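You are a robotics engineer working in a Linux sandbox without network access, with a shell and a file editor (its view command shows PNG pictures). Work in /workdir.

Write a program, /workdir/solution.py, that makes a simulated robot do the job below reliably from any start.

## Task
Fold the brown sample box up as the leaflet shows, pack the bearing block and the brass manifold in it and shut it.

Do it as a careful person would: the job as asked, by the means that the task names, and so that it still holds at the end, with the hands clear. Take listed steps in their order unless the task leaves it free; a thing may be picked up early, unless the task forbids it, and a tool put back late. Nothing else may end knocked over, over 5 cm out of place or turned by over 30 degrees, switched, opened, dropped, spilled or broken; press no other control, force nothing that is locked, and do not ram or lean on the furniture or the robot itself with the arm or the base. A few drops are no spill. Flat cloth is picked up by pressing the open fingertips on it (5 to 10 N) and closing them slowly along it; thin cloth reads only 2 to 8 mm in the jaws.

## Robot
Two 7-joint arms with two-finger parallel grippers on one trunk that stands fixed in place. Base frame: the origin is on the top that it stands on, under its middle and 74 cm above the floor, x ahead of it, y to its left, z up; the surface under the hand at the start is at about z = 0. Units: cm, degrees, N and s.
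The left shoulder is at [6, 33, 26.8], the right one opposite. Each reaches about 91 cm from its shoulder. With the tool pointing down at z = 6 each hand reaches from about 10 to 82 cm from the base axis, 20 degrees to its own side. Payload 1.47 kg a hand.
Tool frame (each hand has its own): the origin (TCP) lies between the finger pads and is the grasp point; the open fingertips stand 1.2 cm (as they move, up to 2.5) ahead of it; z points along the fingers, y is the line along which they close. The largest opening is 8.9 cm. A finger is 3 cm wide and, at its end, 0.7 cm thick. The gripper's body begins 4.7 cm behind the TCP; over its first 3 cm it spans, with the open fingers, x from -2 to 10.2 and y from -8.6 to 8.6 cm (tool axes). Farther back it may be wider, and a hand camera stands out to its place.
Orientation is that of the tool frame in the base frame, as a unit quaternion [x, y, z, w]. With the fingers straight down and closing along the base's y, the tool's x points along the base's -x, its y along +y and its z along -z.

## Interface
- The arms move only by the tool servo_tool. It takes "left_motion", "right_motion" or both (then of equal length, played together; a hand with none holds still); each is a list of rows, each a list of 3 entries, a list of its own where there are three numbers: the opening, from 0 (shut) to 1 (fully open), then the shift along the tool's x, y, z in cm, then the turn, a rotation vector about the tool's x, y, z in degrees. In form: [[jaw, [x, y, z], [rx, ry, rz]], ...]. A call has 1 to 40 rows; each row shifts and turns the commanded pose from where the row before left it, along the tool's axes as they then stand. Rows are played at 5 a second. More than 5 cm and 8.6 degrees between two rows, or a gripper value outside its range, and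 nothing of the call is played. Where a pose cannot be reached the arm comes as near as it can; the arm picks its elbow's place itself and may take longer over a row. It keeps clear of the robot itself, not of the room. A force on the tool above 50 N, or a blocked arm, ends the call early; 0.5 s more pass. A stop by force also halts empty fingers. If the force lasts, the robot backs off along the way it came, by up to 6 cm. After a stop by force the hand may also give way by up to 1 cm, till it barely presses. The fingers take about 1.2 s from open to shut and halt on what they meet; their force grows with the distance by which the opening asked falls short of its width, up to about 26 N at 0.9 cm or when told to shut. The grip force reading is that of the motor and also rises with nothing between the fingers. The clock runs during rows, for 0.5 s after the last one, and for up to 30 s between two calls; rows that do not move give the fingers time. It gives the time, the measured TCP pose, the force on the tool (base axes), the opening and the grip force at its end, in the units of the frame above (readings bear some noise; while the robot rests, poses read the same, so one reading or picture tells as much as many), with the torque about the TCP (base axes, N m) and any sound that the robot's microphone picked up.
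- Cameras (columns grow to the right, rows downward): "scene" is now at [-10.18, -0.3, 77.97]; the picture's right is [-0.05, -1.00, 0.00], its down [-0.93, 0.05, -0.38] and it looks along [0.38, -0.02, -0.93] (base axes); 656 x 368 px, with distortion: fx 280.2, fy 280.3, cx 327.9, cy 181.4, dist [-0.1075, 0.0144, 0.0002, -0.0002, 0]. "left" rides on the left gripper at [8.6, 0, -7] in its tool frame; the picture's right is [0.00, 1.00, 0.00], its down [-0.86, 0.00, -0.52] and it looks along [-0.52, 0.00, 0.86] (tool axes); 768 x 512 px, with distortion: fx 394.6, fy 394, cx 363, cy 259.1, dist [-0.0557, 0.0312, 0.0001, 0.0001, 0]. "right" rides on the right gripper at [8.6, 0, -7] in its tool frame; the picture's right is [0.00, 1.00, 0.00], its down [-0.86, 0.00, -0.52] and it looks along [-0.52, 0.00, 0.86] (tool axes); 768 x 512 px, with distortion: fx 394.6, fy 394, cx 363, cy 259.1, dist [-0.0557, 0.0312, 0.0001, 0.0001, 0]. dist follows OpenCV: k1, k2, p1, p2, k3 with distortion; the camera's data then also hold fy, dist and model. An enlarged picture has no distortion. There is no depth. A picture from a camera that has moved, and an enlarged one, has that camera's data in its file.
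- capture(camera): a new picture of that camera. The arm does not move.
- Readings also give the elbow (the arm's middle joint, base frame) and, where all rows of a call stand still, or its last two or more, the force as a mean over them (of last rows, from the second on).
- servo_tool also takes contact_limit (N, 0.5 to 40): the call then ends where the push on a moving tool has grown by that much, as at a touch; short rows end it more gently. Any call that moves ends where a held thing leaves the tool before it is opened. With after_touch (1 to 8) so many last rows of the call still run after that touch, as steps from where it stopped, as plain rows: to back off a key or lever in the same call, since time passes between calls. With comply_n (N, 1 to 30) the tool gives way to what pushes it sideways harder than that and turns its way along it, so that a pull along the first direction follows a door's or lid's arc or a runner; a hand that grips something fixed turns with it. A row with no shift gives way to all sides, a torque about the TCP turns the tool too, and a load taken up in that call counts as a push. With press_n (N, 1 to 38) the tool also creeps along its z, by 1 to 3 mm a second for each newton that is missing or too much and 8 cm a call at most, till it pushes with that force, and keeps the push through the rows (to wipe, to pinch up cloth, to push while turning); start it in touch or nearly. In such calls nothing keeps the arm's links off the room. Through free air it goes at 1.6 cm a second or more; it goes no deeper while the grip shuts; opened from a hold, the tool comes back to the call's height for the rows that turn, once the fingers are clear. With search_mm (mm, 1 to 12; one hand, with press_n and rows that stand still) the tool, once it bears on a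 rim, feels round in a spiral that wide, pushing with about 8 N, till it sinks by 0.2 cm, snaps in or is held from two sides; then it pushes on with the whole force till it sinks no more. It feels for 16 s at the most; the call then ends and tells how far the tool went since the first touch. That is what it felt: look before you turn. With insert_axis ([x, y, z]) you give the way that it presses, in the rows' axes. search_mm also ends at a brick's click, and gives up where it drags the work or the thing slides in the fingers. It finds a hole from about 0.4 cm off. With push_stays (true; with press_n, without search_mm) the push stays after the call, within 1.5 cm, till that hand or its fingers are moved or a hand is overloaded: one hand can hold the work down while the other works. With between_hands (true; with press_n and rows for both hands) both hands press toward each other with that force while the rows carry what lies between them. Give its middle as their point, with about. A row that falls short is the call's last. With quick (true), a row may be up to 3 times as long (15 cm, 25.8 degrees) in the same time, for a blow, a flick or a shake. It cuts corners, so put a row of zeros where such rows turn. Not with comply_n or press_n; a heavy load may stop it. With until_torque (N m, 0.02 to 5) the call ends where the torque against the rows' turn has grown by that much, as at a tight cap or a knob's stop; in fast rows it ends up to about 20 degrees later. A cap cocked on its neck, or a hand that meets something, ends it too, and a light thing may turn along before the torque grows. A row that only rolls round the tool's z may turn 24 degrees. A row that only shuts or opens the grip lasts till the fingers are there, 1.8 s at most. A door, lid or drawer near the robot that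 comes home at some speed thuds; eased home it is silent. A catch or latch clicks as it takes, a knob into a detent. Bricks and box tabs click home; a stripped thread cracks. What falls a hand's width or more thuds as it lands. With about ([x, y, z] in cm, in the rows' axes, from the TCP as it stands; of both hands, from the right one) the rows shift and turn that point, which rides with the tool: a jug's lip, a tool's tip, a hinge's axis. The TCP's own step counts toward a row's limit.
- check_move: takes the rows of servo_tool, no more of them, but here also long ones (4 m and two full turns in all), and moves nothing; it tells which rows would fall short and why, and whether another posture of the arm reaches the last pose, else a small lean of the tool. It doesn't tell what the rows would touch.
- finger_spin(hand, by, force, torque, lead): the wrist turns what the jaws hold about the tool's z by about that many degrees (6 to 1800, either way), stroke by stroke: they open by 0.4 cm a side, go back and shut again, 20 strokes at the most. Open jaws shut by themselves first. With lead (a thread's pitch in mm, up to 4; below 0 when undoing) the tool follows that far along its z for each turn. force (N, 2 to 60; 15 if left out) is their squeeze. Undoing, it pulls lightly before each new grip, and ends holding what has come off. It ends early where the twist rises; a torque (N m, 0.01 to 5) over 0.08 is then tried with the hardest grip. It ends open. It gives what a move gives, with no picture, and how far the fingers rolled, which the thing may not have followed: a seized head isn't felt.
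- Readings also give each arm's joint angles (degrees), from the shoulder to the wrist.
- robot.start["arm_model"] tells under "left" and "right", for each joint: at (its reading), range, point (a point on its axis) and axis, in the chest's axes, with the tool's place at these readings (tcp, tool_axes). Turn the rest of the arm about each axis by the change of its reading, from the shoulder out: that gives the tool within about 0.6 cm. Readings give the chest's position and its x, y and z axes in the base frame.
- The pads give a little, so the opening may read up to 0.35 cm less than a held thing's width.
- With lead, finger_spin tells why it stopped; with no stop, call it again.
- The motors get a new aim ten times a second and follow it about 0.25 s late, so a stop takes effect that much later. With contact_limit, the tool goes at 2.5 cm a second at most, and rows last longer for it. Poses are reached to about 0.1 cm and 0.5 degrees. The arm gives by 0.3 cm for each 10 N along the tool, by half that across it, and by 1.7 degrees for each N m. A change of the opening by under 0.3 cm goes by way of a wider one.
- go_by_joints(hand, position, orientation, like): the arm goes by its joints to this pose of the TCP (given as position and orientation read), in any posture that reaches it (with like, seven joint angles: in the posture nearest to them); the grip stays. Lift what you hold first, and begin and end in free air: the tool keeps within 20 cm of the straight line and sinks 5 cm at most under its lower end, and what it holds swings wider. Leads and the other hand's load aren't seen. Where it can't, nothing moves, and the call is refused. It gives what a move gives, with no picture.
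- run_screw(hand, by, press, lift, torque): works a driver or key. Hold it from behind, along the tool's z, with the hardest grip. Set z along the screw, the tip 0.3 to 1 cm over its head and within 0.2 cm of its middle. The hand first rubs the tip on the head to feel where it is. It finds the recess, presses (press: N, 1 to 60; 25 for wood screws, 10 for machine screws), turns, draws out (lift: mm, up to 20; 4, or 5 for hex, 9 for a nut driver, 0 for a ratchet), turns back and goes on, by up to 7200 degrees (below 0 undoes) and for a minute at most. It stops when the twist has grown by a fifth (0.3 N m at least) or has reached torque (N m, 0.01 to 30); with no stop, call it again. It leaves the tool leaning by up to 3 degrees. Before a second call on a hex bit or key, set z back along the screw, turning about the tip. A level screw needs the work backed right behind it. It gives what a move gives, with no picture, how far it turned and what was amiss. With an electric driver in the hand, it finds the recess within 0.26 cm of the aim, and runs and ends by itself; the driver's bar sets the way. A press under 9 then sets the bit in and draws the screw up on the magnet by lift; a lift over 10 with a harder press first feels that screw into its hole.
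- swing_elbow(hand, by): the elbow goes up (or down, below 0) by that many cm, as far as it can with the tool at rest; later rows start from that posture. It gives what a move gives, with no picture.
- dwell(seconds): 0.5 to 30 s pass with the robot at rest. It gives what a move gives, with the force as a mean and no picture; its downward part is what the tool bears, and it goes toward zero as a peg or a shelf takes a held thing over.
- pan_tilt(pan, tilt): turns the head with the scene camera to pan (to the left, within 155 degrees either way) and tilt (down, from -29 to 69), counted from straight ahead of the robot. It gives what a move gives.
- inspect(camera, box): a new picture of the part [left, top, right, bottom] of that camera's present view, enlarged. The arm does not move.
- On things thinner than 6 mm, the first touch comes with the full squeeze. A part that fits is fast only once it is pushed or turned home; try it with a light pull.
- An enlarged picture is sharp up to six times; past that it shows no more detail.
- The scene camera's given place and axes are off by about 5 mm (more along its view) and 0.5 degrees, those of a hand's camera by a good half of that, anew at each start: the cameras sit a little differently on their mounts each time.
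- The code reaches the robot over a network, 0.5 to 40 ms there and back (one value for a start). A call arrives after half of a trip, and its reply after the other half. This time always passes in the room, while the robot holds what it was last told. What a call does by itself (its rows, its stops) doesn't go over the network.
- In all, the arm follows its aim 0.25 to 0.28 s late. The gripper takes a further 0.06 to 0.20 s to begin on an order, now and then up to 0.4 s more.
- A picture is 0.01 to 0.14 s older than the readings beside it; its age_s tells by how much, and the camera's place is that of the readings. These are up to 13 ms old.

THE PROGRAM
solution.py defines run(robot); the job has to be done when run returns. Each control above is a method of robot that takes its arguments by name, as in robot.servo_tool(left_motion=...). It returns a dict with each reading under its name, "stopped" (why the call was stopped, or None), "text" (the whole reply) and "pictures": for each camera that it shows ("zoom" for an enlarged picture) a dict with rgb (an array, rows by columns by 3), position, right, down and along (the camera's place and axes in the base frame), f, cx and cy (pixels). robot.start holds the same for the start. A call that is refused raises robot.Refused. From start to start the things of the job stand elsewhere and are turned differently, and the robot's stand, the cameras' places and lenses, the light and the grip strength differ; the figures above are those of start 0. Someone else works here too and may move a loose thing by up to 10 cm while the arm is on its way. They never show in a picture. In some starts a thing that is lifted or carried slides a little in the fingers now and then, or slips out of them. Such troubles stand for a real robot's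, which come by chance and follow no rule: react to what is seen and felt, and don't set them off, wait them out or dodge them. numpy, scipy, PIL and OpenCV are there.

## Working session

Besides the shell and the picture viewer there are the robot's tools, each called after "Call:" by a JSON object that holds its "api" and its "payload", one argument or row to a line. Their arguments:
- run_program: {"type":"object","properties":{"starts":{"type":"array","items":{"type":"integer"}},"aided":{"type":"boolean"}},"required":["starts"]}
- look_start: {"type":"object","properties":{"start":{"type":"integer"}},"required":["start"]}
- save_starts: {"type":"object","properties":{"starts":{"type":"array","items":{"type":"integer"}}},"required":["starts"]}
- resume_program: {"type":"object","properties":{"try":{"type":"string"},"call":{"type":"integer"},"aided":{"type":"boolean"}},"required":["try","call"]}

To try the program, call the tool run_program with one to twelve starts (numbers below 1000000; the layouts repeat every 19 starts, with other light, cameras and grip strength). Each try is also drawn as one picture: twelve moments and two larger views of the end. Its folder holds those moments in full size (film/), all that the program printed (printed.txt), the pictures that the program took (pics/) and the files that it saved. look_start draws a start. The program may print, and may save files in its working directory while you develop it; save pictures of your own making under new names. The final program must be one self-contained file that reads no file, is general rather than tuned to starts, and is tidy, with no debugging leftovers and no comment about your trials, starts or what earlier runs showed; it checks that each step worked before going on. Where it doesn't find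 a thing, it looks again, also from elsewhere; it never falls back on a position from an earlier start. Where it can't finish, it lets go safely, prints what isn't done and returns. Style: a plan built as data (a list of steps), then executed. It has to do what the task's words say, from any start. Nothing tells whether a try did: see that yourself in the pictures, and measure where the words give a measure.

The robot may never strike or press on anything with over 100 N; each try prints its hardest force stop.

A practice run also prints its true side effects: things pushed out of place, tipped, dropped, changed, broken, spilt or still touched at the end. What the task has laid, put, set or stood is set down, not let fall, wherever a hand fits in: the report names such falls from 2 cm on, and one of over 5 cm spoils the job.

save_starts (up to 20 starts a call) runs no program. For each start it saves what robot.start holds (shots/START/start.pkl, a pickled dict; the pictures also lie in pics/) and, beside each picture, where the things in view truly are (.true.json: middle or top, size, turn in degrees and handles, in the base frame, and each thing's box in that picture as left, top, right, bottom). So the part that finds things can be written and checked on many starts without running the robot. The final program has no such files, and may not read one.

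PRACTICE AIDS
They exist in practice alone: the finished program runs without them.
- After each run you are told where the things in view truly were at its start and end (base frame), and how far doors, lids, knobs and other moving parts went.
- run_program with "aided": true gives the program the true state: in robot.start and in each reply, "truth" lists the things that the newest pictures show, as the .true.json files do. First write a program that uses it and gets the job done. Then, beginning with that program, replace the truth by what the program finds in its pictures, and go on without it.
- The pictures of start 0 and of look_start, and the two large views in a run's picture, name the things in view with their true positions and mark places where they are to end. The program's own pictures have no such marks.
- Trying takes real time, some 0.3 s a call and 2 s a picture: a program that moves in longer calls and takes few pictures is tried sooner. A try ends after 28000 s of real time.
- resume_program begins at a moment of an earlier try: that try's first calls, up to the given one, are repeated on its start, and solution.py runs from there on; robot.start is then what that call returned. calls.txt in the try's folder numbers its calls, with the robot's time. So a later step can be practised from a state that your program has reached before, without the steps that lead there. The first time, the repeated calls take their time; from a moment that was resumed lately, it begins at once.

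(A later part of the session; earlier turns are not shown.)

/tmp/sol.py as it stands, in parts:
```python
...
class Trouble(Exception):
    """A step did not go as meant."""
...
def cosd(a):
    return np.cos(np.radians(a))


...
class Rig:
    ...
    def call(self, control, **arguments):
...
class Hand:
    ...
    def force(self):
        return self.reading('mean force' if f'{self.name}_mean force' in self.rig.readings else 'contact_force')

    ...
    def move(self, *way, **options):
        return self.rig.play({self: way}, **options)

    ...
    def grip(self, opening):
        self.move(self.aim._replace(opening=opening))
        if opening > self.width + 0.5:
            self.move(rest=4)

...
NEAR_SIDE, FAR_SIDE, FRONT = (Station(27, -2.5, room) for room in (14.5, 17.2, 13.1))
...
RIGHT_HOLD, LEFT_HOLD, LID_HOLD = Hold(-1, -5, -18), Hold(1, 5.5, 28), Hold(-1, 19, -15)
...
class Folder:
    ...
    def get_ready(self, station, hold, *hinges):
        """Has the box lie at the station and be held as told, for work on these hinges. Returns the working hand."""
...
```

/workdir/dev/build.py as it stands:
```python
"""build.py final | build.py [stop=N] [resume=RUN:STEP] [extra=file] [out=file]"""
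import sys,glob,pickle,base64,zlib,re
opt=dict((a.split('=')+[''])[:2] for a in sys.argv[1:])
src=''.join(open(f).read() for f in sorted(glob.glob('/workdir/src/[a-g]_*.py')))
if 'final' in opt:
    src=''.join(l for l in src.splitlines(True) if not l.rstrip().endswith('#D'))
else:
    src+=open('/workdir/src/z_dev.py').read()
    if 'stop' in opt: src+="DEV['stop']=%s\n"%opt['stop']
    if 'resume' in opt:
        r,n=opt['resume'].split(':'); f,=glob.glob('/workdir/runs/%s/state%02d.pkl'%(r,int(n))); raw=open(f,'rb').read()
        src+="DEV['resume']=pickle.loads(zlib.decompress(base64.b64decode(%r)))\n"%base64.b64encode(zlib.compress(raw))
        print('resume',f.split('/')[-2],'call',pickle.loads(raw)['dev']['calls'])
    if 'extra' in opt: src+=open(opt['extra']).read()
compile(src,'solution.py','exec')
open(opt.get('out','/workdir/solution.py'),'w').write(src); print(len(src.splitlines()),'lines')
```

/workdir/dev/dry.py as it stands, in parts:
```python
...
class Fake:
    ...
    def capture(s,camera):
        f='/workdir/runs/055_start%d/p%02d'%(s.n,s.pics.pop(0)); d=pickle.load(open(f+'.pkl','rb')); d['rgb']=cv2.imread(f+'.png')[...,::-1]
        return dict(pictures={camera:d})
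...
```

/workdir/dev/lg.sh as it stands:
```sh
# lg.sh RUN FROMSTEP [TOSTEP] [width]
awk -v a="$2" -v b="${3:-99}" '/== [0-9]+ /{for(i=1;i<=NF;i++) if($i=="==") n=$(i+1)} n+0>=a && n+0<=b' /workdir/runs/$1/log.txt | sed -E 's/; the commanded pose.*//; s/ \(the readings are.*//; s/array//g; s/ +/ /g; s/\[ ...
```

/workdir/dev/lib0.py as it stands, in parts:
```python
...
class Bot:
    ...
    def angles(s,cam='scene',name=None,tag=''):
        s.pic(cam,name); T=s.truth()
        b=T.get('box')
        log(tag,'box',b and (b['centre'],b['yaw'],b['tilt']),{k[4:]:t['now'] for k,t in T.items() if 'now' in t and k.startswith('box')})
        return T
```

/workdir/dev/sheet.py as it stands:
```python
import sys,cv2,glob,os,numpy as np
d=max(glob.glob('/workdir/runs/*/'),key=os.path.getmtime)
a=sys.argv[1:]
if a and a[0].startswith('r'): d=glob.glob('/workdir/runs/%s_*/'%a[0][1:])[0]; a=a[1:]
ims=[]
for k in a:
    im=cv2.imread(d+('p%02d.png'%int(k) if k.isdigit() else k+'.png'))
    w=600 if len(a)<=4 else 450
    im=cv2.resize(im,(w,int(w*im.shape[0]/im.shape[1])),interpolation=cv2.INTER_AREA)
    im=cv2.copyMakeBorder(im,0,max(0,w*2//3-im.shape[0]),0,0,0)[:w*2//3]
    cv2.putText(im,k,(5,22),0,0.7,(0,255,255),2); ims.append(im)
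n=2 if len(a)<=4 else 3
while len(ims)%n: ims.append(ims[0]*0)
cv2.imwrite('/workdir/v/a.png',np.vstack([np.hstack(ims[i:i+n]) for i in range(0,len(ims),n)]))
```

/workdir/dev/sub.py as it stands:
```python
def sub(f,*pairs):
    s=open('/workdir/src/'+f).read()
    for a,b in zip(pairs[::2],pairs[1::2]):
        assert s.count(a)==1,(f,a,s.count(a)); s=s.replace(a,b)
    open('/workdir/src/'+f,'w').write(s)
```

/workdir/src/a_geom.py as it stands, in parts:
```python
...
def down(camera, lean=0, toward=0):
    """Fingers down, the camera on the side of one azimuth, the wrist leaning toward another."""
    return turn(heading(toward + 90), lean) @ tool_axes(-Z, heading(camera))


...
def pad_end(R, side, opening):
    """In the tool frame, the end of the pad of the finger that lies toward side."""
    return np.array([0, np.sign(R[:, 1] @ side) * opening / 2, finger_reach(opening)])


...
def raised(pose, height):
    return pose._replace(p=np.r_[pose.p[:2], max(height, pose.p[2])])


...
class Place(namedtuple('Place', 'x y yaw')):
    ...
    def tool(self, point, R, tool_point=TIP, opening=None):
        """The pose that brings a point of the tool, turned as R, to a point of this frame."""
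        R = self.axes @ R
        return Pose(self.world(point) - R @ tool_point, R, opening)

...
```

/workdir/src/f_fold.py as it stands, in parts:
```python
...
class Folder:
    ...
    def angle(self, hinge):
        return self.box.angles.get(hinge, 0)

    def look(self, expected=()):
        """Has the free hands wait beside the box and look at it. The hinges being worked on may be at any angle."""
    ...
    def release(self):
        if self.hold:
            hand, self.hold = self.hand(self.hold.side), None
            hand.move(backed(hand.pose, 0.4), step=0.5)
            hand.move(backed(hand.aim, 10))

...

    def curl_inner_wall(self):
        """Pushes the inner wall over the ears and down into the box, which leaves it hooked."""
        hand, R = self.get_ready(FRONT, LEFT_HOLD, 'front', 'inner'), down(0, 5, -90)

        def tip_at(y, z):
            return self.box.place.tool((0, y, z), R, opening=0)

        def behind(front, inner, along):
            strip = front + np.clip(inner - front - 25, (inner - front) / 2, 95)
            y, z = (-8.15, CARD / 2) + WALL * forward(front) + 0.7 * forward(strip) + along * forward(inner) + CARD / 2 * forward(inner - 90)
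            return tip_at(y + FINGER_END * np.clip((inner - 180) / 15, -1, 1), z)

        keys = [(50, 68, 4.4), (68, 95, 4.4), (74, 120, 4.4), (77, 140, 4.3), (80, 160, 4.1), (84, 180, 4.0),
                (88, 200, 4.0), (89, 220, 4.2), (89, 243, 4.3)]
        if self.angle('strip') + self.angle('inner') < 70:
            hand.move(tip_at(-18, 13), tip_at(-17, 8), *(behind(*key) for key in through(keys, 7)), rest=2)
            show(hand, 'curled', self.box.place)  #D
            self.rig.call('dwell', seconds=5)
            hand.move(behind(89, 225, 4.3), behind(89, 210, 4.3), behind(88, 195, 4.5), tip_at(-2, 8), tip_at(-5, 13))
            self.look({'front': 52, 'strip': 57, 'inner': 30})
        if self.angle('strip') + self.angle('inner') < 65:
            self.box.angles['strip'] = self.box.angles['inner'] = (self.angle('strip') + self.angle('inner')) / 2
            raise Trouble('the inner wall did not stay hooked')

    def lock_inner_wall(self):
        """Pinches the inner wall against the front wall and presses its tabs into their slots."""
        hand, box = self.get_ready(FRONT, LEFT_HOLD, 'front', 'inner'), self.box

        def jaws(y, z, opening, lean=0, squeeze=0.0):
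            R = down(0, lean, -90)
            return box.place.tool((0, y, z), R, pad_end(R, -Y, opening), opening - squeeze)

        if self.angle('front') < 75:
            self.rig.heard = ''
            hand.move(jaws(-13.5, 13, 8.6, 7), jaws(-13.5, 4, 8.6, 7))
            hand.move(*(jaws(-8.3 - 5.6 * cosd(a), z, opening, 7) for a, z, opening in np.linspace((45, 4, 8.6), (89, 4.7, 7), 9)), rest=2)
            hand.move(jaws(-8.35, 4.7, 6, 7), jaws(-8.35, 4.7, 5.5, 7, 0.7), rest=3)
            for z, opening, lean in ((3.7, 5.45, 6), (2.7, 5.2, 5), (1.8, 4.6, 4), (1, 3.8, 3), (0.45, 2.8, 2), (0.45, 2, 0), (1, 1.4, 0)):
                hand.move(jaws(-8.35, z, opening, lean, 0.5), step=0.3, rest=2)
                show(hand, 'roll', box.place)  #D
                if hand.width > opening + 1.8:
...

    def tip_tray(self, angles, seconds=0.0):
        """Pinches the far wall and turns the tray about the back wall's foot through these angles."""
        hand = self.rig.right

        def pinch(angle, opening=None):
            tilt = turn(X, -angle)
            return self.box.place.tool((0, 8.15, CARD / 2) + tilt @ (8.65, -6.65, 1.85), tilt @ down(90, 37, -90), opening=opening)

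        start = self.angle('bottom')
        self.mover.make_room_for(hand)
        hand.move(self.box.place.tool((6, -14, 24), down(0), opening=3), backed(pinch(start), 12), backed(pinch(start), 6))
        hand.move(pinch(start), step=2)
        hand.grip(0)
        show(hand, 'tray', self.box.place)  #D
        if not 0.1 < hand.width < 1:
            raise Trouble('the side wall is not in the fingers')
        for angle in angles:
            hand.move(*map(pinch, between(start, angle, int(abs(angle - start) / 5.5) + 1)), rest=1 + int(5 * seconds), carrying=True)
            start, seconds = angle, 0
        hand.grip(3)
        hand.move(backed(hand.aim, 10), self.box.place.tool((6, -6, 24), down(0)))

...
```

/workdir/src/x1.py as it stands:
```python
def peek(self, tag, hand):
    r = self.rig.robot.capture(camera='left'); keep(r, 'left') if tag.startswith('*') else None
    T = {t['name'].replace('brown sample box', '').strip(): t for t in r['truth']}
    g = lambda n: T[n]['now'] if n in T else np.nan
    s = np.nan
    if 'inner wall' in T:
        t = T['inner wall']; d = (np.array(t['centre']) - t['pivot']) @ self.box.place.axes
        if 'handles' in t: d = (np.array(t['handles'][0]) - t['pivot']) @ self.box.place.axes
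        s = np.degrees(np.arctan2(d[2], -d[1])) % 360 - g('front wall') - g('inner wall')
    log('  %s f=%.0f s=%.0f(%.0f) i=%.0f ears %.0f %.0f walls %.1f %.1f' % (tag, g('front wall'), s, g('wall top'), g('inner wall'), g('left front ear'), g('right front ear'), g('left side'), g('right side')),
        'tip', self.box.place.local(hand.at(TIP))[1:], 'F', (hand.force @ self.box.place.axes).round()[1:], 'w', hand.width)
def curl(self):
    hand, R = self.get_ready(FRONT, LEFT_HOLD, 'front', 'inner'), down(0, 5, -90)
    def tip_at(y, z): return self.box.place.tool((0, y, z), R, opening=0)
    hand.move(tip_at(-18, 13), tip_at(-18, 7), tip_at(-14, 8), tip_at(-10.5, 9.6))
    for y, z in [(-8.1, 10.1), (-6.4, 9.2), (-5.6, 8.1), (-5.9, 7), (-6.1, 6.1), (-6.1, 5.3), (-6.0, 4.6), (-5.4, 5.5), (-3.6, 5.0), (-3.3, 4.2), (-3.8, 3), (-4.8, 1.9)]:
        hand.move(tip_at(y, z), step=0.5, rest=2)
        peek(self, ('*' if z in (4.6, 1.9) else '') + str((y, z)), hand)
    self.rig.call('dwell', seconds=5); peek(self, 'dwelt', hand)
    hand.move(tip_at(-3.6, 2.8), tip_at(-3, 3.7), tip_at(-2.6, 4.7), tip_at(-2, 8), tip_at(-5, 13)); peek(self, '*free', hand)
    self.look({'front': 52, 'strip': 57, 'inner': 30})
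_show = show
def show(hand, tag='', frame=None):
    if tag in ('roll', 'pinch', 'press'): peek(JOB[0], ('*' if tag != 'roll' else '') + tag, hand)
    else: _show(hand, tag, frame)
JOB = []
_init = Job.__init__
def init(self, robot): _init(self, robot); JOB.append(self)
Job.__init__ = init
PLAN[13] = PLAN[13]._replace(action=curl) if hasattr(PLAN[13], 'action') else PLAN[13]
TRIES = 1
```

```bash
cd /workdir; cut -c1-150 runs/071_start29/log.txt | sed -e 's/  */ /g' | grep -v '\[[0-9]*[lr]\]' | head -60
```

```text
 494 == 13 roll the inner wall over the ears call 278 real 1
 501 (-8.1, 10.1) f=86 s=10(11) i=12 ears 89 89 walls 85.2 84.2 tip [-8.1 10.16] F [-1. -0.] w 0.01
 502 (-6.4, 9.2) f=90 s=17(17) i=18 ears 91 91 walls 85.2 84.2 tip [-6.46 9.32] F [-1. 1.] w 0.01
 504 (-5.6, 8.1) f=91 s=27(28) i=25 ears 92 92 walls 85.2 84.2 tip [-5.49 8.27] F [-1. 4.] w 0.01
 506 (-5.9, 7) f=91 s=38(39) i=25 ears 92 93 walls 85.2 84.2 tip [-5.62 7.36] F [1. 6.] w 0.01
 507 (-6.1, 6.1) f=87 s=59(58) i=25 ears 90 91 walls 85.2 84.2 tip [-5.81 6.46] F [1. 6.] w 0.01
 508 (-6.1, 5.3) f=87 s=72(72) i=25 ears 91 92 walls 86.2 85.9 tip [-5.77 5.89] F [1. 9.] w 0.01
 510 *(-6.0, 4.6) f=87 s=93(94) i=24 ears 90 90 walls 89.5 89.5 tip [-5.75 5.06] F [1. 7.] w 0.01
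 511 (-5.4, 5.5) f=89 s=83(82) i=18 ears 90 90 walls 88.6 88.6 tip [-5.37 5.65] F [-1. 3.] w 0.01
 513 (-3.6, 5.0) f=90 s=85(84) i=19 ears 92 92 walls 88.9 88.9 tip [-3.5 5.02] F [-0. 2.] w 0.01
 514 (-3.3, 4.2) f=90 s=89(90) i=22 ears 92 92 walls 89.3 89.3 tip [-3.26 4.31] F [-0. 3.] w 0.01
 516 (-3.8, 3) f=90 s=99(98) i=30 ears 91 91 walls 90.2 90.2 tip [-3.62 3.15] F [1. 4.] w 0.01
 518 *(-4.8, 1.9) f=90 s=98(98) i=54 ears 90 90 walls 90.2 90.2 tip [-4.51 2.15] F [3. 5.] w 0.01
 523 dwelt f=90 s=99(98) i=56 ears 90 90 walls 90.2 90.2 tip [-4.54 2.1 ] F [2. 4.] w 0.01
 525 *free f=52 s=58(57) i=30 ears 86 86 walls 86.1 84.9 tip [-4.85 12.85] F [-0. 0.] w 0.01
 528 <65> box (27.2 -2.6 -1.8) err -0.00 0.14 0.2 nw=88 fw=85 fbe=88 ffe=88 nfe=88 nbe=88 f=48 s=57 i=30 sh 1.00
 528 <65> box (27.2 -2.6 -1.8) err -0.00 0.14 0.2 sh 1.00
 528 == 14 click the tabs home call 309 real 61
 539 roll f=86 s=46(46) i=50 ears 89 89 walls 85.7 84.7 tip [-5.71 4.31] F [-7. 19.] w 5.92
 541 roll f=85 s=58(57) i=55 ears 89 89 walls 85.7 84.9 tip [-5.85 3.03] F [-7. 12.] w 5.71
 543 roll f=86 s=49(49) i=78 ears 89 89 walls 85.7 85.4 tip [-6.03 1.97] F [-2. 5.] w 5.01
 545 roll f=88 s=68(68) i=80 ears 89 89 walls 87.3 87.3 tip [-6.56 1. ] F [-6. 1.] w 3.71
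 547 roll f=89 s=70(71) i=92 ears 90 90 walls 87.8 87.8 tip [-7.17 0.69] F [-9. 7.] w 2.52
 548 roll f=89 s=73(73) i=99 ears 90 90 walls 88.2 88.2 tip [-7.54 0.55] F [-7. 3.] w 1.72
 550 roll f=90 s=71(70) i=108 ears 90 90 walls 88.2 88.2 tip [-7.82 0.74] F [-4. 0.] w 1.14
 554 *pinch f=90 s=73(71) i=109 ears 90 90 walls 88.4 88.4 tip [-7.92 0.66] F [-6. -0.] w 0.9
 564 >> heard: click, click
 564 *press f=90 s=83(84) i=95 ears 91 91 walls 88.9 88.9 tip [-7.45 5.78] F [-3. 17.] w 0.01
 569 <68> box (27.2 -2.9 -1.7) err 0.03 -0.32 0.3 nw=90 fw=89 f=77 s=86 i=103 sh 1.00
 569 <68> box (27.2 -2.9 -1.7) err 0.05 -0.35 0.3 f=99 sh 1.00
 569 PRINT The box is folded, packed and shut.
 569 END call 339 real 136
```

```bash
cd /workdir; python - <<'E'
s=open('src/x1.py').read()
a=s.index("def curl(self)"); b=s.index("_show = show")
s=s[:a]+'''def curl(self):
    hand = self.get_ready(FRONT, LEFT_HOLD, 'front', 'inner')
    def inner_pad(y, z, opening=4.8, lean=5, squeeze=0.0):
        R = down(0, lean, -90)
        return self.box.place.tool((0, y, z), R, pad_end(R, Y, opening), opening - squeeze)
    hand.move(inner_pad(-18, 13), inner_pad(-18, 7), inner_pad(-14, 8), inner_pad(-10.5, 9.6))
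    for key in [(-8.1, 10.1), (-6.4, 9.2), (-5.6, 8.1), (-5.9, 7), (-6.2, 6.1), (-6.3, 5.3), (-6.3, 4.5), (-5.9, 5.3), (-4.6, 5), (-4.4, 4.2), (-4.9, 3.2, 3.8, 4),
                (-5.8, 2.5, 2.6, 3, 0.15), (-6.6, 2, 1.75, 1, 0.2), (-7.4, 1.6, 0.9, 0, 0.35), (-7.4, 1.0, 0.9, 0, 0.35), (-7.4, 0.4, 0.9, 0, 0.35)]:
        hand.move(inner_pad(*key), step=0.4, rest=2)
        peek(self, ('*' if key[1] in (4.5, 0.4) else '') + str(key[:3]), hand)
    hand.grip(3); peek(self, 'opened', hand)
    hand.move(raised(hand.aim, 10.5)); peek(self, '*free', hand)
    hand.grip(0)
    above, touch, pressed = (self.box.place.tool((0, -7.7, z), down(0), opening=0) for z in (8, 6.2, 5.1))
    hand.move(above, touch)
    hand.move(pressed, step=0.15, rest=8); peek(self, 'press', hand)
    hand.move(above); peek(self, 'end', hand)
'''+s[b:]
open('src/x1.py','w').write(s)
E
python dev/build.py resume=067_start29:13 stop=14 extra=src/x1.py; grep -n "def pad_end" -A8 src/a_geom.py; grep -n "def divide" -A16 src/a_geom.py
```

```text
resume 067_start29 call 278
1782 lines
79:def pad_end(R, side, opening):
80-    """In the tool frame, the end of the pad of the finger that lies toward side."""
81-    return np.array([0, np.sign(R[:, 1] @ side) * opening / 2, finger_reach(opening)])
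82-
83-
84-def between(a, b, count):
85-    """Evenly spaced values after a, up to and with b."""
86-    return np.linspace(a, b, count + 1)[1:]
87-
97:def divide(way, step, swivel):
98-    """The way after its first pose, as poses that lie no more than a step and a swivel apart."""
99-    last, poses = way[0], []
100-    for pose in way[1:]:
101-        opening = last.opening if pose.opening is None else pose.opening
102-        spin = Rotation.from_matrix(last.R.T @ pose.R).as_rotvec()
103-        rows = max(np.linalg.norm(pose.p - last.p) / step, np.degrees(np.linalg.norm(spin)) / swivel)
104-        for part in between(0, 1, max(1, int(np.ceil(rows - 1e-6)))):
105-            R = last.R @ Rotation.from_rotvec(spin * part).as_matrix()
106-            poses.append(Pose(last.p + part * (pose.p - last.p), R, opening))
107-        last = poses[-1]
108-    return poses
109-
110-
111-def through(keys, count):
112-    """Rows of values that run evenly through the key rows, count of them from each to the next."""
113-    return [row for a, b in zip(keys, keys[1:]) for row in between(a, b, count)]
```

Call:
{"api": "resume_program", "payload": {
  "try": "067_start29",
  "call": 278,
  "aided": true
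}}

```text
start 29: the program ran to its end; ended at 530 s after 37 calls; force stops 1, the hardest at 51 N; side effects: none; picture: runs/072_start29/film.png
truly, at the start (base frame, cm): brown sample box middle [15.3, -13.6, 0.2], turned 2.0 degrees; brown sample box inside top [15.3, -13.4, 0.3], turned 2.0 degrees; brass manifold middle [30.4, 34.0, 0.9], turned 74.0 degrees; leaflet middle [41.2, 0.6, 13.3], turned -95.0 degrees; stapler arm middle [39.5, -30.9, 4.1], turned to -0.0 degrees (shut 0.0, open 9.0); stapler middle [39.5, -31.0, 1.6], turned 77.0 degrees; brown sample box right lid wing middle [24.7, 8.5, 0.2], turned to 0.0 degrees (shut 90.0, open 0.0); brown sample box right front ear middle [27.1, -23.9, 0.2], turned to -0.0 degrees (shut 90.0, open 0.0); brown sample box right back ear middle [26.2, -2.4, 0.2], turned to 0.0 degrees (shut 90.0, open 0.0); brown sample box right side middle [26.7, -13.1, 0.2], turned to -0.0 degrees (shut 90.0, open 0.0); brown sample box lid middle [14.4, 7.7, 0.2], turned to 0.0 degrees (shut 90.0, open 0.0); brown sample box lid flap middle [14.0, 17.6, 0.2], turned to 0.0 degrees (shut 90.0, open 0.0); brown sample box front wall middle [15.7, -24.5, 0.2], turned to -0.0 degrees (shut 90.0, open 0.0); brown sample box wall top middle [15.9, -27.6, 0.2], turned to -0.0 degrees (shut 90.0, open 0.0); brown sample box inner wall middle [16.0, -30.6, 0.2], turned to -0.0 degrees (shut 90.0, open 0.0); brown sample box back wall middle [14.8, -2.7, 0.2], turned to -0.0 degrees (shut 90.0, open 0.0)
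truly, at the end (base frame, cm): brown sample box middle [27.2, -2.8, 0.2], turned -2.0 degrees; brown sample box inside top [27.2, -2.6, 0.3], turned -2.0 degrees; brass manifold middle [30.0, 42.0, 0.9], turned 74.0 degrees; brown sample box inner wall middle [26.9, -11.9, 6.8], turned to 34.4 degrees (shut 90.0, open 0.0); brown sample box wall top middle [26.8, -14.2, 4.8], turned to 56.7 degrees (shut 90.0, open 0.0); brown sample box right front ear middle [32.9, -11.0, 3.2], turned to 86.4 degrees (shut 90.0, open 0.0); brown sample box front wall middle [26.8, -12.7, 2.3], turned to 51.9 degrees (shut 90.0, open 0.0); brown sample box left back ear middle [21.6, 5.5, 3.1], turned to 85.0 degrees (shut 90.0, open 0.0); brown sample box right back ear middle [33.5, 5.0, 3.2], turned to 85.9 degrees (shut 90.0, open 0.0); brown sample box right side middle [36.1, -3.1, 2.9], turned to 84.9 degrees (shut 90.0, open 0.0); brown sample box back wall middle [27.6, 8.1, 0.2], turned to -0.0 degrees (shut 90.0, open 0.0); brown sample box left side middle [18.4, -2.5, 2.9], turned to 86.1 degrees (shut 90.0, open 0.0); brown sample box lid middle [28.0, 18.5, 0.2], turned to 0.0 degrees (shut 90.0, open 0.0); brown sample box left lid wing middle [17.7, 19.2, 0.2], turned to 0.1 degrees (shut 90.0, open 0.0); brown sample box right lid wing middle [38.3, 18.5, 0.2], turned to 0.1 degrees (shut 90.0, open 0.0); brown sample box lid flap middle [28.4, 28.4, 0.2], turned to 0.1 degrees (shut 90.0, open 0.0)
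truly, parts that move: stapler arm turns from 0 (shut) to 9 (open) degrees: -0 at the start, -0 to -0 on the way, -0 at the end; brown sample box right lid wing turns from 90 (shut) to 0 (open) degrees: 0 at the start, 0 to 0.1 on the way, 0.1 at the end; brown sample box right front ear turns from 90 (shut) to 0 (open) degrees: -0 at the start, -0 to 94.6 on the way, 86.4 at the end; brown sample box right back ear turns from 90 (shut) to 0 (open) degrees: 0 at the start, 0 to 86 on the way, 85.9 at the end; brown sample box right side turns from 90 (shut) to 0 (open) degrees: -0 at the start, -0 to 90.5 on the way, 84.9 at the end; brown sample box lid turns from 90 (shut) to 0 (open) degrees: 0 at the start, -0.4 to 0 on the way, 0 at the end; brown sample box lid flap turns from 90 (shut) to 0 (open) degrees: 0 at the start, 0 to 0.1 on the way, 0.1 at the end; brown sample box front wall turns from 90 (shut) to 0 (open) degrees: -0 at the start, -0 to 90.6 on the way, 51.9 at the end
```

```bash
cd /workdir; cut -c1-150 runs/072_start29/log.txt | sed -e 's/  */ /g' | grep -v '\[[0-9]*[lr]\]' | head -60
```

```text
 494 == 13 roll the inner wall over the ears call 278 real 1
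 501 (-8.1, 10.1) f=87 s=11(11) i=12 ears 89 89 walls 85.2 84.2 tip [-10.37 9.73] F [-1. -0.] w 4.77
 502 (-6.4, 9.2) f=90 s=19(18) i=19 ears 91 91 walls 85.2 84.2 tip [-8.69 8.84] F [-2. 0.] w 4.74
 504 (-5.6, 8.1) f=90 s=27(26) i=25 ears 91 92 walls 85.2 84.2 tip [-7.67 7.94] F [-1. 5.] w 4.78
 506 (-5.9, 7) f=91 s=38(38) i=26 ears 92 93 walls 85.2 84.2 tip [-7.86 6.97] F [-1. 6.] w 4.78
 507 (-6.2, 6.1) f=87 s=59(60) i=26 ears 89 91 walls 85.2 84.2 tip [-8.14 6.06] F [1. 5.] w 4.78
 509 (-6.3, 5.3) f=85 s=73(73) i=28 ears 89 90 walls 86.0 86.0 tip [-8.24 5.37] F [1. 7.] w 4.84
 510 *(-6.3, 4.5) f=86 s=84(85) i=32 ears 89 89 walls 88.7 88.7 tip [-8.16 4.52] F [2. 6.] w 4.84
 512 (-5.9, 5.3) f=86 s=82(81) i=23 ears 89 89 walls 88.1 87.9 tip [-8.03 5.09] F [-0. 3.] w 4.79
 514 (-4.6, 5) f=91 s=81(81) i=23 ears 94 95 walls 88.3 88.2 tip [-6.74 4.66] F [-0. 3.] w 4.79
 515 (-4.4, 4.2) f=90 s=86(86) i=26 ears 94 94 walls 88.9 88.9 tip [-6.44 4. ] F [-0. 4.] w 4.88
 517 (-4.9, 3.2, 3.8) f=90 s=98(98) i=33 ears 92 92 walls 90.5 90.5 tip [-6.43 3.28] F [1. 6.] w 3.98
 518 (-5.8, 2.5, 2.6) f=90 s=98(98) i=55 ears 92 92 walls 90.5 90.5 tip [-7.01 2.62] F [-5. 8.] w 2.46
 520 (-6.6, 2, 1.75) f=90 s=98(97) i=61 ears 90 90 walls 90.4 90.4 tip [-7.19 2.45] F [-4. 13.] w 2.16
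 522 (-7.4, 1.6, 0.9) f=90 s=97(98) i=61 ears 90 90 walls 90.4 90.4 tip [-7.21 2.45] F [-0. 18.] w 2.1
 523 (-7.4, 1.0, 0.9) f=90 s=97(98) i=61 ears 90 90 walls 90.4 90.4 tip [-7.21 2.44] F [-7. 38.] w 2.1
 524 >> stopped in row 4 (right hand): the force on the tool passed its limit at 51 N (the readings are from after the stop); the commanded pose i
 524 TROUBLE stopped in row 4 (right hand): the force on the tool passed its limit at 51 N (the readings are from after the stop); the commanded pose
 524 l tip [-0.07 5.65 0.45] err [0. 0. 0.] F [ 0 1 30] w 0.0 [ 143 -26 -104 167 6 -11 26]
 524 r tip [ 0.22 -7.25 2.22] err [0. 0. 0.] F [-11 -9 47] w 2.1 [ 37 -8 10 162 5 25 45]
 530 PRINT Not done: roll the inner wall over the ears; click the tabs home; fold the back wall; fold the far w
 530 END call 315 real 66
```

```bash
cd /workdir; python - <<'E'
s=open('src/x1.py').read()
a=s.index("(-4.9, 3.2, 3.8, 4),"); b=s.index("        hand.move(inner_pad(*key), step=0.4")
s=s[:a]+'''(-4.9, 3.4, 3.8, 4),
                (-5.6, 3.0, 2.8, 3, 0.15), (-6.5, 3.0, 1.85, 1, 0.2), (-7.4, 3.0, 0.9, 0, 0.35), (-7.4, 2.5, 0.9, 0, 0.35), (-7.4, 2.0, 0.9, 0, 0.35), (-7.4, 1.5, 0.9, 0, 0.35)]:
'''+s[b:]
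s=s.replace("(4.5, 0.4)","(4.5, 1.5)")
open('src/x1.py','w').write(s)
E
python dev/build.py resume=067_start29:13 stop=14 extra=src/x1.py
```

```text
resume 067_start29 call 278
1782 lines
```

Call:
{"api": "resume_program", "payload": {
  "try": "067_start29",
  "call": 278,
  "aided": true
}}

```text
start 29: the program ran to its end; ended at 536 s after 47 calls; force stops 0; side effects: sb box is still touched; sb box inner is still touched; picture: runs/073_start29/film.png
truly, at the start (base frame, cm): brown sample box middle [15.3, -13.6, 0.2], turned 2.0 degrees; brown sample box inside top [15.3, -13.4, 0.3], turned 2.0 degrees; brass manifold middle [30.4, 34.0, 0.9], turned 74.0 degrees; leaflet middle [41.2, 0.6, 13.3], turned -95.0 degrees; stapler arm middle [39.5, -30.9, 4.1], turned to -0.0 degrees (shut 0.0, open 9.0); stapler middle [39.5, -31.0, 1.6], turned 77.0 degrees; brown sample box right lid wing middle [24.7, 8.5, 0.2], turned to 0.0 degrees (shut 90.0, open 0.0); brown sample box right front ear middle [27.1, -23.9, 0.2], turned to -0.0 degrees (shut 90.0, open 0.0); brown sample box right back ear middle [26.2, -2.4, 0.2], turned to 0.0 degrees (shut 90.0, open 0.0); brown sample box right side middle [26.7, -13.1, 0.2], turned to -0.0 degrees (shut 90.0, open 0.0); brown sample box lid middle [14.4, 7.7, 0.2], turned to 0.0 degrees (shut 90.0, open 0.0); brown sample box lid flap middle [14.0, 17.6, 0.2], turned to 0.0 degrees (shut 90.0, open 0.0); brown sample box front wall middle [15.7, -24.5, 0.2], turned to -0.0 degrees (shut 90.0, open 0.0); brown sample box wall top middle [15.9, -27.6, 0.2], turned to -0.0 degrees (shut 90.0, open 0.0); brown sample box inner wall middle [16.0, -30.6, 0.2], turned to -0.0 degrees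 (shut 90.0, open 0.0); brown sample box back wall middle [14.8, -2.7, 0.2], turned to -0.0 degrees (shut 90.0, open 0.0)
truly, at the end (base frame, cm): brown sample box middle [27.2, -2.6, 0.1], turned -2.0 degrees; bearing block middle [58.2, -34.1, 0.9], turned 135.0 degrees; brown sample box inside top [27.2, -2.5, 0.3], turned -2.0 degrees; brass manifold middle [30.0, 42.0, 0.9], turned 74.0 degrees; brown sample box inner wall middle [27.0, -10.3, 7.3], turned to 13.4 degrees (shut 90.0, open 0.0); brown sample box back wall middle [27.6, 8.3, 0.2], turned to 0.3 degrees (shut 90.0, open 0.0); brown sample box wall top middle [26.9, -12.7, 5.5], turned to 63.3 degrees (shut 90.0, open 0.0); brown sample box left back ear middle [21.6, 5.6, 3.1], turned to 85.0 degrees (shut 90.0, open 0.0); brown sample box right back ear middle [33.5, 5.2, 3.1], turned to 85.9 degrees (shut 90.0, open 0.0); brown sample box front wall middle [26.9, -11.9, 2.7], turned to 67.1 degrees (shut 90.0, open 0.0); brown sample box left front ear middle [21.1, -10.4, 3.1], turned to 86.7 degrees (shut 90.0, open 0.0); brown sample box right front ear middle [32.9, -10.8, 3.2], turned to 86.5 degrees (shut 90.0, open 0.0); brown sample box left side middle [18.4, -2.3, 2.9], turned to 86.2 degrees (shut 90.0, open 0.0); brown sample box right side middle [36.1, -2.9, 2.9], turned to 85.0 degrees (shut 90.0, open 0.0); brown sample box lid middle [27.9, 18.7, 0.2], turned to -0.4 degrees (shut 90.0, open 0.0); brown sample box left lid wing middle [17.6, 19.3, 0.2], turned to 0.1 degrees (shut 90.0, open 0.0)
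truly, parts that move: stapler arm turns from 0 (shut) to 9 (open) degrees: -0 at the start, -0 to -0 on the way, -0 at the end; brown sample box right lid wing turns from 90 (shut) to 0 (open) degrees: 0 at the start, 0 to 0 on the way, 0 at the end; brown sample box right front ear turns from 90 (shut) to 0 (open) degrees: -0 at the start, -0 to 106.7 on the way, 86.5 at the end; brown sample box right back ear turns from 90 (shut) to 0 (open) degrees: 0 at the start, 0 to 86 on the way, 85.9 at the end; brown sample box right side turns from 90 (shut) to 0 (open) degrees: -0 at the start, -0 to 90.2 on the way, 85 at the end; brown sample box lid turns from 90 (shut) to 0 (open) degrees: 0 at the start, -0.4 to 0 on the way, -0.4 at the end; brown sample box lid flap turns from 90 (shut) to 0 (open) degrees: 0 at the start, 0 to 0 on the way, 0 at the end; brown sample box front wall turns from 90 (shut) to 0 (open) degrees: -0 at the start, -0 to 91.8 on the way, 67.1 at the end
```

```bash
cd /workdir; cut -c1-150 $(ls -d runs/*/ | tail -1)log.txt | sed -e 's/  */ /g' | grep -v '\[[0-9]*[lr]\]' | tail -22
```

```text
 506 (-5.9, 7) f=91 s=32(32) i=24 ears 92 92 walls 85.2 84.2 tip [-7.95 6.93] F [-0. 5.] w 4.87
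 507 (-6.2, 6.1) f=91 s=36(36) i=24 ears 92 93 walls 85.2 84.2 tip [-8.21 6.06] F [-0. 7.] w 4.93
 509 (-6.3, 5.3) f=90 s=44(43) i=23 ears 91 92 walls 85.2 84.2 tip [-8.28 5.29] F [1. 8.] w 4.99
 511 *(-6.3, 4.5) f=90 s=38(38) i=19 ears 91 91 walls 85.2 84.2 tip [-8.33 4.46] F [0. 6.] w 5.08
 512 (-5.9, 5.3) f=91 s=35(34) i=17 ears 94 93 walls 85.1 84.2 tip [-8.3 4.85] F [-4. 2.] w 4.95
 514 (-4.6, 5) f=91 s=39(40) i=19 ears 103 101 walls 84.8 84.0 tip [-6.96 4.54] F [-4. 3.] w 5.01
 516 (-4.4, 4.2) f=91 s=41(42) i=20 ears 103 101 walls 84.7 83.9 tip [-6.57 3.86] F [-2. 4.] w 5.13
 517 (-4.9, 3.4, 3.8) f=92 s=49(49) i=23 ears 107 104 walls 84.4 83.7 tip [-6.71 3.45] F [-7. 11.] w 4.18
 519 (-5.6, 3.0, 2.8) f=92 s=57(57) i=21 ears 109 107 walls 84.2 83.6 tip [-7.15 3.39] F [-11. 16.] w 3.28
 520 (-6.5, 3.0, 1.85) f=92 s=60(60) i=20 ears 105 103 walls 84.3 83.7 tip [-7.21 3.36] F [-3. 10.] w 3.28
 521 >> stopped in row 3 (right hand): the held thing left the tool; the commanded pose is now the measured one
 522 (-7.4, 3.0, 0.9) f=87 s=65(64) i=21 ears 92 92 walls 84.3 83.7 tip [-7.64 3.37] F [1. 9.] w 3.28
 523 (-7.4, 2.5, 0.9) f=87 s=67(67) i=21 ears 92 92 walls 84.6 84.5 tip [-7.59 3.12] F [-0. 16.] w 3.4
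 525 (-7.4, 2.0, 0.9) f=86 s=74(73) i=23 ears 91 91 walls 85.9 85.9 tip [-7.72 2.68] F [-1. 15.] w 3.4
 526 *(-7.4, 1.5, 0.9) f=86 s=78(78) i=24 ears 90 91 walls 87.2 87.3 tip [-7.73 2.23] F [-2. 16.] w 3.35
 528 >> stopped in row 1 (right hand): the held thing left the tool; the commanded pose is now the measured one
 528 opened f=87 s=86(86) i=21 ears 90 90 walls 88.4 88.4 tip [-7.71 1.68] F [1. 7.] w 3.56
 529 *free f=72 s=52(52) i=12 ears 87 87 walls 86.3 84.9 tip [-7.85 7.8 ] F [-1. 1.] w 3.17
 536 press f=65 s=88(89) i=22 ears 88 89 walls 90.2 90.2 tip [-7.46 5.74] F [-1. 21.] w 0.04
 536 end f=67 s=62(63) i=13 ears 87 86 walls 86.2 85.0 tip [-7.83 7.65] F [-1. 1.] w 0.04
 536 PRINT The box is folded, packed and shut.
 536 END call 325 real 91
```

```bash
cd /workdir; cut -c1-150 runs/073_start29/log.txt | sed -e 's/  */ /g' | head -8; ls runs/073_start29/p*.png; python dev/sheet.py $(ls runs/073_start29/p*.png | sed -e 's/.*p\([0-9]*\).png/\1/' | head -2); cat runs/073_start29/calls.txt | sed -n 277,290p; cat runs/072_start29/calls.txt | sed -n 277,286p
```

```text
 494 == 13 roll the inner wall over the ears call 278 real 1
 500 (-8.1, 10.1) f=88 s=9(10) i=12 ears 89 89 walls 85.2 84.2 tip [-10.35 9.72] F [-1. -0.] w 4.77
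 502 (-6.4, 9.2) f=90 s=19(18) i=19 ears 91 91 walls 85.2 84.2 tip [-8.72 8.84] F [-2. 0.] w 4.74
 504 (-5.6, 8.1) f=90 s=27(26) i=25 ears 91 92 walls 85.2 84.2 tip [-7.68 7.95] F [-1. 4.] w 4.78
 506 (-5.9, 7) f=91 s=32(32) i=24 ears 92 92 walls 85.2 84.2 tip [-7.95 6.93] F [-0. 5.] w 4.87
 507 (-6.2, 6.1) f=91 s=36(36) i=24 ears 92 93 walls 85.2 84.2 tip [-8.21 6.06] F [-0. 7.] w 4.93
 509 (-6.3, 5.3) f=90 s=44(43) i=23 ears 91 92 walls 85.2 84.2 tip [-8.28 5.29] F [1. 8.] w 4.99
 511 [62l] s=38 i=19 f=90 ffe=91 nfe=91
runs/073_start29/p62.png
runs/073_start29/p63.png
runs/073_start29/p64.png
277 494.3 s servo_tool
278 494.3 s capture
279 498.1 s servo_tool
280 500.4 s servo_tool
281 500.4 s capture
282 502.3 s servo_tool
283 502.4 s capture
284 504.1 s servo_tool
285 504.1 s capture
286 505.6 s servo_tool
287 505.6 s capture
288 507.2 s servo_tool
289 507.2 s capture
290 508.7 s servo_tool
277 494.3 s servo_tool
278 494.3 s capture
279 498.2 s servo_tool
280 500.6 s servo_tool
281 500.6 s capture
282 502.5 s servo_tool
283 502.5 s capture
284 504.2 s servo_tool
285 504.3 s capture
286 505.8 s servo_tool
```

View /workdir/v/a.png

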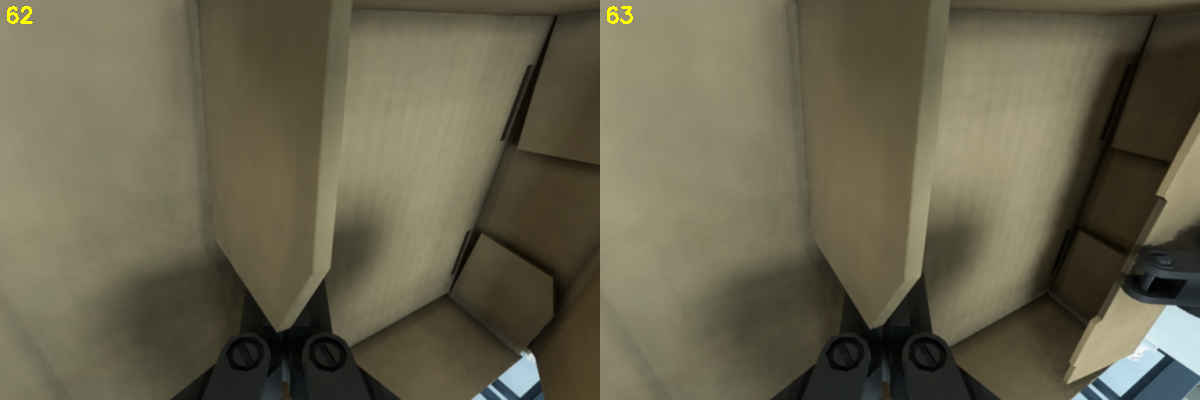

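```bash
cd /workdir; sh dev/lg.sh 067_start24 14 15 170 | grep -v bear | head -32; sh dev/lg.sh 067_start20 14 15 170 | grep -vE "bear" | head -14
```

```text
 520 == 14 click the tabs home call 287 real 758
 536 roll r tip [0.08 -5.6 4.07] err [0.07 0.03 0.36] F [0 -6 8] w 5.56 [42 -11 7 162 11 26 40]
 538 roll r tip [0.07 -5.72 2.86] err [0.06 0.02 0.16] F [-1 -4 4] w 5.2 [42 -9 7 162 11 23 40]
 540 roll r tip [0.08 -5.79 2.2] err [0.07 0.25 0.38] F [-1 2 5] w 4.83 [41 -7 8 162 9 22 42]
 541 roll r tip [0.12 -6.07 1.15] err [0.1 0.41 0.11] F [0 8 0] w 4.0 [40 -4 8 161 5 22 44]
 543 roll r tip [0.07 -6.86 0.8] err [0.06 0.08 0.28] F [0 -3 3] w 2.34 [40 -4 8 162 6 20 43]
 544 >> stopped in row 4 (right hand): the held thing left the tool
 546 roll r tip [0.07 -7.22 0.62] err [0.06 0.11 0.12] F [0 2 1] w 1.58 [40 -4 8 162 2 22 46]
 548 >> stopped in row 5 (left hand): F passed its limit at 50 N
 548 TROUBLE stopped in row 5 (left hand): F passed its limit at 50 N
 548 l tip [-0.14 5.7 0.46] err [0. 0. 0.] F [-3 0 33] w 0.0 [144 -25 -104 168 5 -12 29]
 548 r tip [0.01 -7.56 1.02] err [0. 0. 0.] F [1 5 -4] w 1.38 [39 -5 9 162 2 23 47]
 565 [65l] i=71
 565 <66> box (27.0 -2.5 -0.9) err -0.03 0.17 0.1 f=46 i=32 sh 0.99
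 565 <66> box (27.0 -2.5 -0.9) err -0.03 0.17 0.1 sh 0.99
 579 holds l tip [0.06 5.61 0.13] err [0.24 -0.37 0.84] F [-1 1 27] w 0.73 [145 -27 -102 167 20 -12 16]
 579 <67> box (27.0 -3.0 -1.0) err -0.02 -0.24 0.0 f=50 i=39 sh 1.00
 579 <67> box (27.0 -3.0 -1.0) err -0.02 -0.25 0.0 sh 1.00
 589 roll r tip [-0.01 -5.75 3.84] err [-0.01 -0.12 0.13] F [0 -5 3] w 5.27 [44 -12 5 163 10 25 40]
 591 roll r tip [0. -5.82 2.82] err [-0.01 -0.08 0.12] F [0 -2 2] w 4.84 [43 -10 5 163 10 23 40]
 593 >> stopped in row 6 (right hand): the held thing left the tool
 594 roll r tip [0.03 -6.02 1.83] err [0.04 0.03 0.01] F [1 3 0] w 4.2 [43 -7 6 162 9 22 41]
 595 >> stopped in row 5 (right hand): the held thing left the tool
 597 roll r tip [-0.02 -6.49 1.05] err [-0.02 -0.03 0.01] F [-1 1 0] w 3.36 [42 -5 6 163 7 21 43]
 599 >> stopped in row 5 (right hand): the held thing left the tool
 600 roll r tip [0.04 -6.89 0.56] err [0.04 0.06 0.04] F [0 0 0] w 2.4 [42 -4 6 163 5 20 44]
 602 roll r tip [0.04 -7.3 0.48] err [0.04 0.05 -0.02] F [0 1 0] w 1.57 [41 -4 7 162 2 22 47]
 603 roll r tip [0.06 -7.57 0.86] err [0.06 0.08 -0.19] F [1 2 -5] w 1.0 [41 -6 7 162 2 23 47]
 604 >> stopped in row 2 (left hand): F passed its limit at 50 N
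 604 TROUBLE stopped in row 2 (left hand): F passed its limit at 50 N
 604 l tip [0.12 6.01 0.39] err [0. 0. 0.] F [0 1 6] w 0.03 [144 -27 -101 167 20 -11 16]
 604 r tip [0.06 -7.58 0.99] err [0. 0. 0.] F [0 0 -1] w 0.92 [41 -6 7 162 2 23 47]
 606 == 14 click the tabs home call 369 real 870
 616 roll r tip [-0.05 -5.68 4.09] err [-0.06 -0.03 0.38] F [-2 -7 12] w 5.6 [42 -11 7 161 10 26 40]
 619 roll r tip [-0.03 -5.86 2.95] err [-0.04 -0.1 0.25] F [-1 -8 9] w 5.27 [42 -9 7 162 10 24 40]
 620 roll r tip [-0.02 -6.02 2.13] err [-0.03 0.05 0.32] F [-3 -2 8] w 4.83 [42 -7 8 161 8 23 42]
 622 roll r tip [-0.02 -6.23 1.18] err [-0.04 0.26 0.14] F [-1 4 3] w 4.18 [41 -4 8 161 4 22 45]
 624 roll r tip [-0.05 -7.1 0.43] err [-0.04 -0.14 -0.09] F [1 -3 0] w 2.35 [40 -3 8 162 5 20 44]
 625 roll r tip [-0.03 -7.41 0.41] err [-0.03 -0.05 -0.09] F [1 -2 0] w 1.73 [40 -3 8 161 1 22 47]
 627 roll r tip [-0.06 -7.69 0.83] err [-0.05 -0.05 -0.22] F [-1 -2 -3] w 1.11 [40 -5 8 162 2 23 45]
 630 pinch r tip [-0.05 -7.83 0.73] err [-0.04 0.04 -0.11] F [0 1 -5] w 0.9 [39 -4 8 161 1 24 47]
 641 press r tip [-0.04 -7.37 5.76] err [-0.04 0.32 0.66] F [-6 -1 17] w 0.01 [40 -15 8 160 4 35 44]
 647 press r tip [3.04 -7.37 5.75] err [0.04 0.31 0.65] F [-3 -1 15] w 0.01 [37 -11 7 156 3 34 42]
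 653 press r tip [-2.98 -7.43 5.74] err [0.02 0.26 0.64] F [-6 -1 17] w 0.01 [41 -19 12 163 7 35 47]
 658 [109r] i=71
 658 <109> box (27.2 -2.4 -0.6) err 0.02 0.05 -0.6 s=86 i=3 sh 1.00
```

```bash
cd /workdir; python - <<'E'
exec(open('dev/sub.py').read())
s=open('src/f_fold.py').read()
a=s.index("    def curl_inner_wall(self):"); b=s.index("    def tip_tray(")
s=s[:a]+'''    def curl_inner_wall(self):
        """Pushes the inner wall over the ears and down into the box, which leaves it hooked.

        The crease on top only takes once the ears give way, and they are jammed while the front wall bears on them.
        """
        hand, R = self.get_ready(FRONT, LEFT_HOLD, 'front', 'inner'), down(0, 5, -90)

        def tips(*points):
            return [self.box.place.tool((0, y, z), R, opening=0) for y, z in points]

        hand.move(*tips((-19, 13), (-19, 6.5), (-17, 6.5)))
        hand.move(*tips((-14, 7.8), (-10.5, 9.6), (-8.1, 10.1), (-6.4, 9.2), (-5.6, 8.1), (-5.9, 7)), step=0.5)
        for y in (-6.2, -6.6, -7):
            hand.move(*tips((y, 6.1), (y, 4.9)), step=0.3, rest=3)
            show(hand, 'creased', self.box.place)  #D
            if hand.force[2] < 14:
                break
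        hand.move(*tips((y, 4.5)), step=0.3, rest=3)
        show(hand, 'creased', self.box.place)  #D
        hand.move(*tips((-5.4, 5.5), (-3.6, 5), (-3.3, 4.2), (-3.8, 3), (-4.8, 1.9)), step=0.4)
        self.rig.call('dwell', seconds=5)
        show(hand, 'curled', self.box.place)  #D
        resisted = np.linalg.norm(hand.force) > 2
        hand.move(*tips((-3.6, 2.8), (-3, 3.7), (-2.6, 4.7), (-2, 8), (-5, 13)), step=1.5)
        if not resisted:
            raise Trouble('the fingers missed the inner wall')
        self.look({'front': 52, 'strip': 57, 'inner': 30})

    def lock_inner_wall(self):
        """Pinches the inner wall against the front wall and presses its tabs into their slots."""
        hand, box = self.get_ready(FRONT, LEFT_HOLD, 'front', 'inner'), self.box

        def jaws(y, z, opening, lean=0, squeeze=0.0):
            R = down(0, lean, -90)
            return box.place.tool((0, y, z), R, pad_end(R, -Y, opening), opening - squeeze)

        if self.angle('front') < 70:
            self.rig.heard = ''
            hand.move(jaws(-13.5, 13, 8.6, 7), jaws(-13.5, 4, 8.6, 7))
            hand.move(*(jaws(-8.3 - 5.6 * cosd(a), z, opening, 7) for a, z, opening in np.linspace((45, 4, 8.6), (89, 4.7, 7), 9)), rest=2)
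            hand.move(jaws(-8.35, 4.7, 6, 7), jaws(-8.35, 4.7, 5.5, 7, 0.7), rest=3)
            for z, opening, lean in ((3.7, 5.45, 6), (2.7, 5.2, 5), (1.8, 4.6, 4), (1, 3.8, 3), (0.6, 2.8, 2), (0.6, 2, 0), (0.7, 1.4, 0)):
                if opening < 3:
                    self.release()
                hand.move(jaws(-8.35, z, opening, lean, 0.5), step=0.3, rest=2)
                show(hand, 'roll', box.place)  #D
                if hand.width > opening + 1.8:
                    raise Trouble('the inner wall is wedged')
        else:
            self.release()
            hand.move(jaws(-9.2, 13, 4), jaws(-9.2, 0.8, 4))
        hand.move(jaws(-8.35, 0.8, 1, 0, 1), step=0.3, rest=4)
        show(hand, 'pinch', box.place)  #D
        if not 0.5 < hand.width < 1.4:
            raise Trouble('the inner wall does not lie against the front wall')
        hand.grip(3)
        show(hand, 'roll', box.place)  #D
        hand.move(raised(hand.aim, 10.5))
        hand.grip(0)
        for x in (0, 3, -3):
            above, touch, pressed = (box.place.tool((x, -7.8, z), down(0), opening=0) for z in (8, 6.2, 5.1))
            hand.move(above, touch)
            hand.move(pressed, step=0.15, rest=8)
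            show(hand, 'press', box.place)  #D
            hand.move(above, step=1)
            if self.rig.heard.count('click') >= 2:
                break
        self.look({'front': 89.5, 'strip': 86, 'inner': 93})
        if self.angle('front') < 70:
            box.angles.update(strip=57, inner=50)
        if self.angle('front') < 70 or self.rig.heard.count('click') < 2:
            raise Trouble('the tabs have not clicked home')
        self.locked = True
        box.angles.update({name: 90 for name, angle in box.angles.items() if angle > 60})

'''+s[b:]
open('src/f_fold.py','w').write(s)
s=open('src/x1.py').read()
a=s.index("def curl(self)"); b=s.index("_show = show")
s=s[:a]+s[b:]
s=s.replace("('roll', 'pinch', 'press')","('roll', 'pinch', 'press', 'creased', 'curled')").replace("('*' if tag != 'roll' else '') + tag","tag")
s=s[:s.index("PLAN[13]")]+"TRIES = 1\n"
s=s.replace("r = self.rig.robot.capture(camera='left')","r = self.rig.robot.capture(camera='left' if self.hold else 'scene')")
open('src/x1.py','w').write(s)
E
cat src/x1.py | tail -12; python dev/build.py resume=067_start29:13 stop=15 extra=src/x1.py
```

```text
        s = np.degrees(np.arctan2(d[2], -d[1])) % 360 - g('front wall') - g('inner wall')
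    log('  %s f=%.0f s=%.0f(%.0f) i=%.0f ears %.0f %.0f walls %.1f %.1f' % (tag, g('front wall'), s, g('wall top'), g('inner wall'), g('left front ear'), g('right front ear'), g('left side'), g('right side')),
        'tip', self.box.place.local(hand.at(TIP))[1:], 'F', (hand.force @ self.box.place.axes).round()[1:], 'w', hand.width)
_show = show
def show(hand, tag='', frame=None):
    if tag in ('roll', 'pinch', 'press', 'creased', 'curled'): peek(JOB[0], tag, hand)
    else: _show(hand, tag, frame)
JOB = []
_init = Job.__init__
def init(self, robot): _init(self, robot); JOB.append(self)
Job.__init__ = init
TRIES = 1
resume 067_start29 call 278
1772 lines
```

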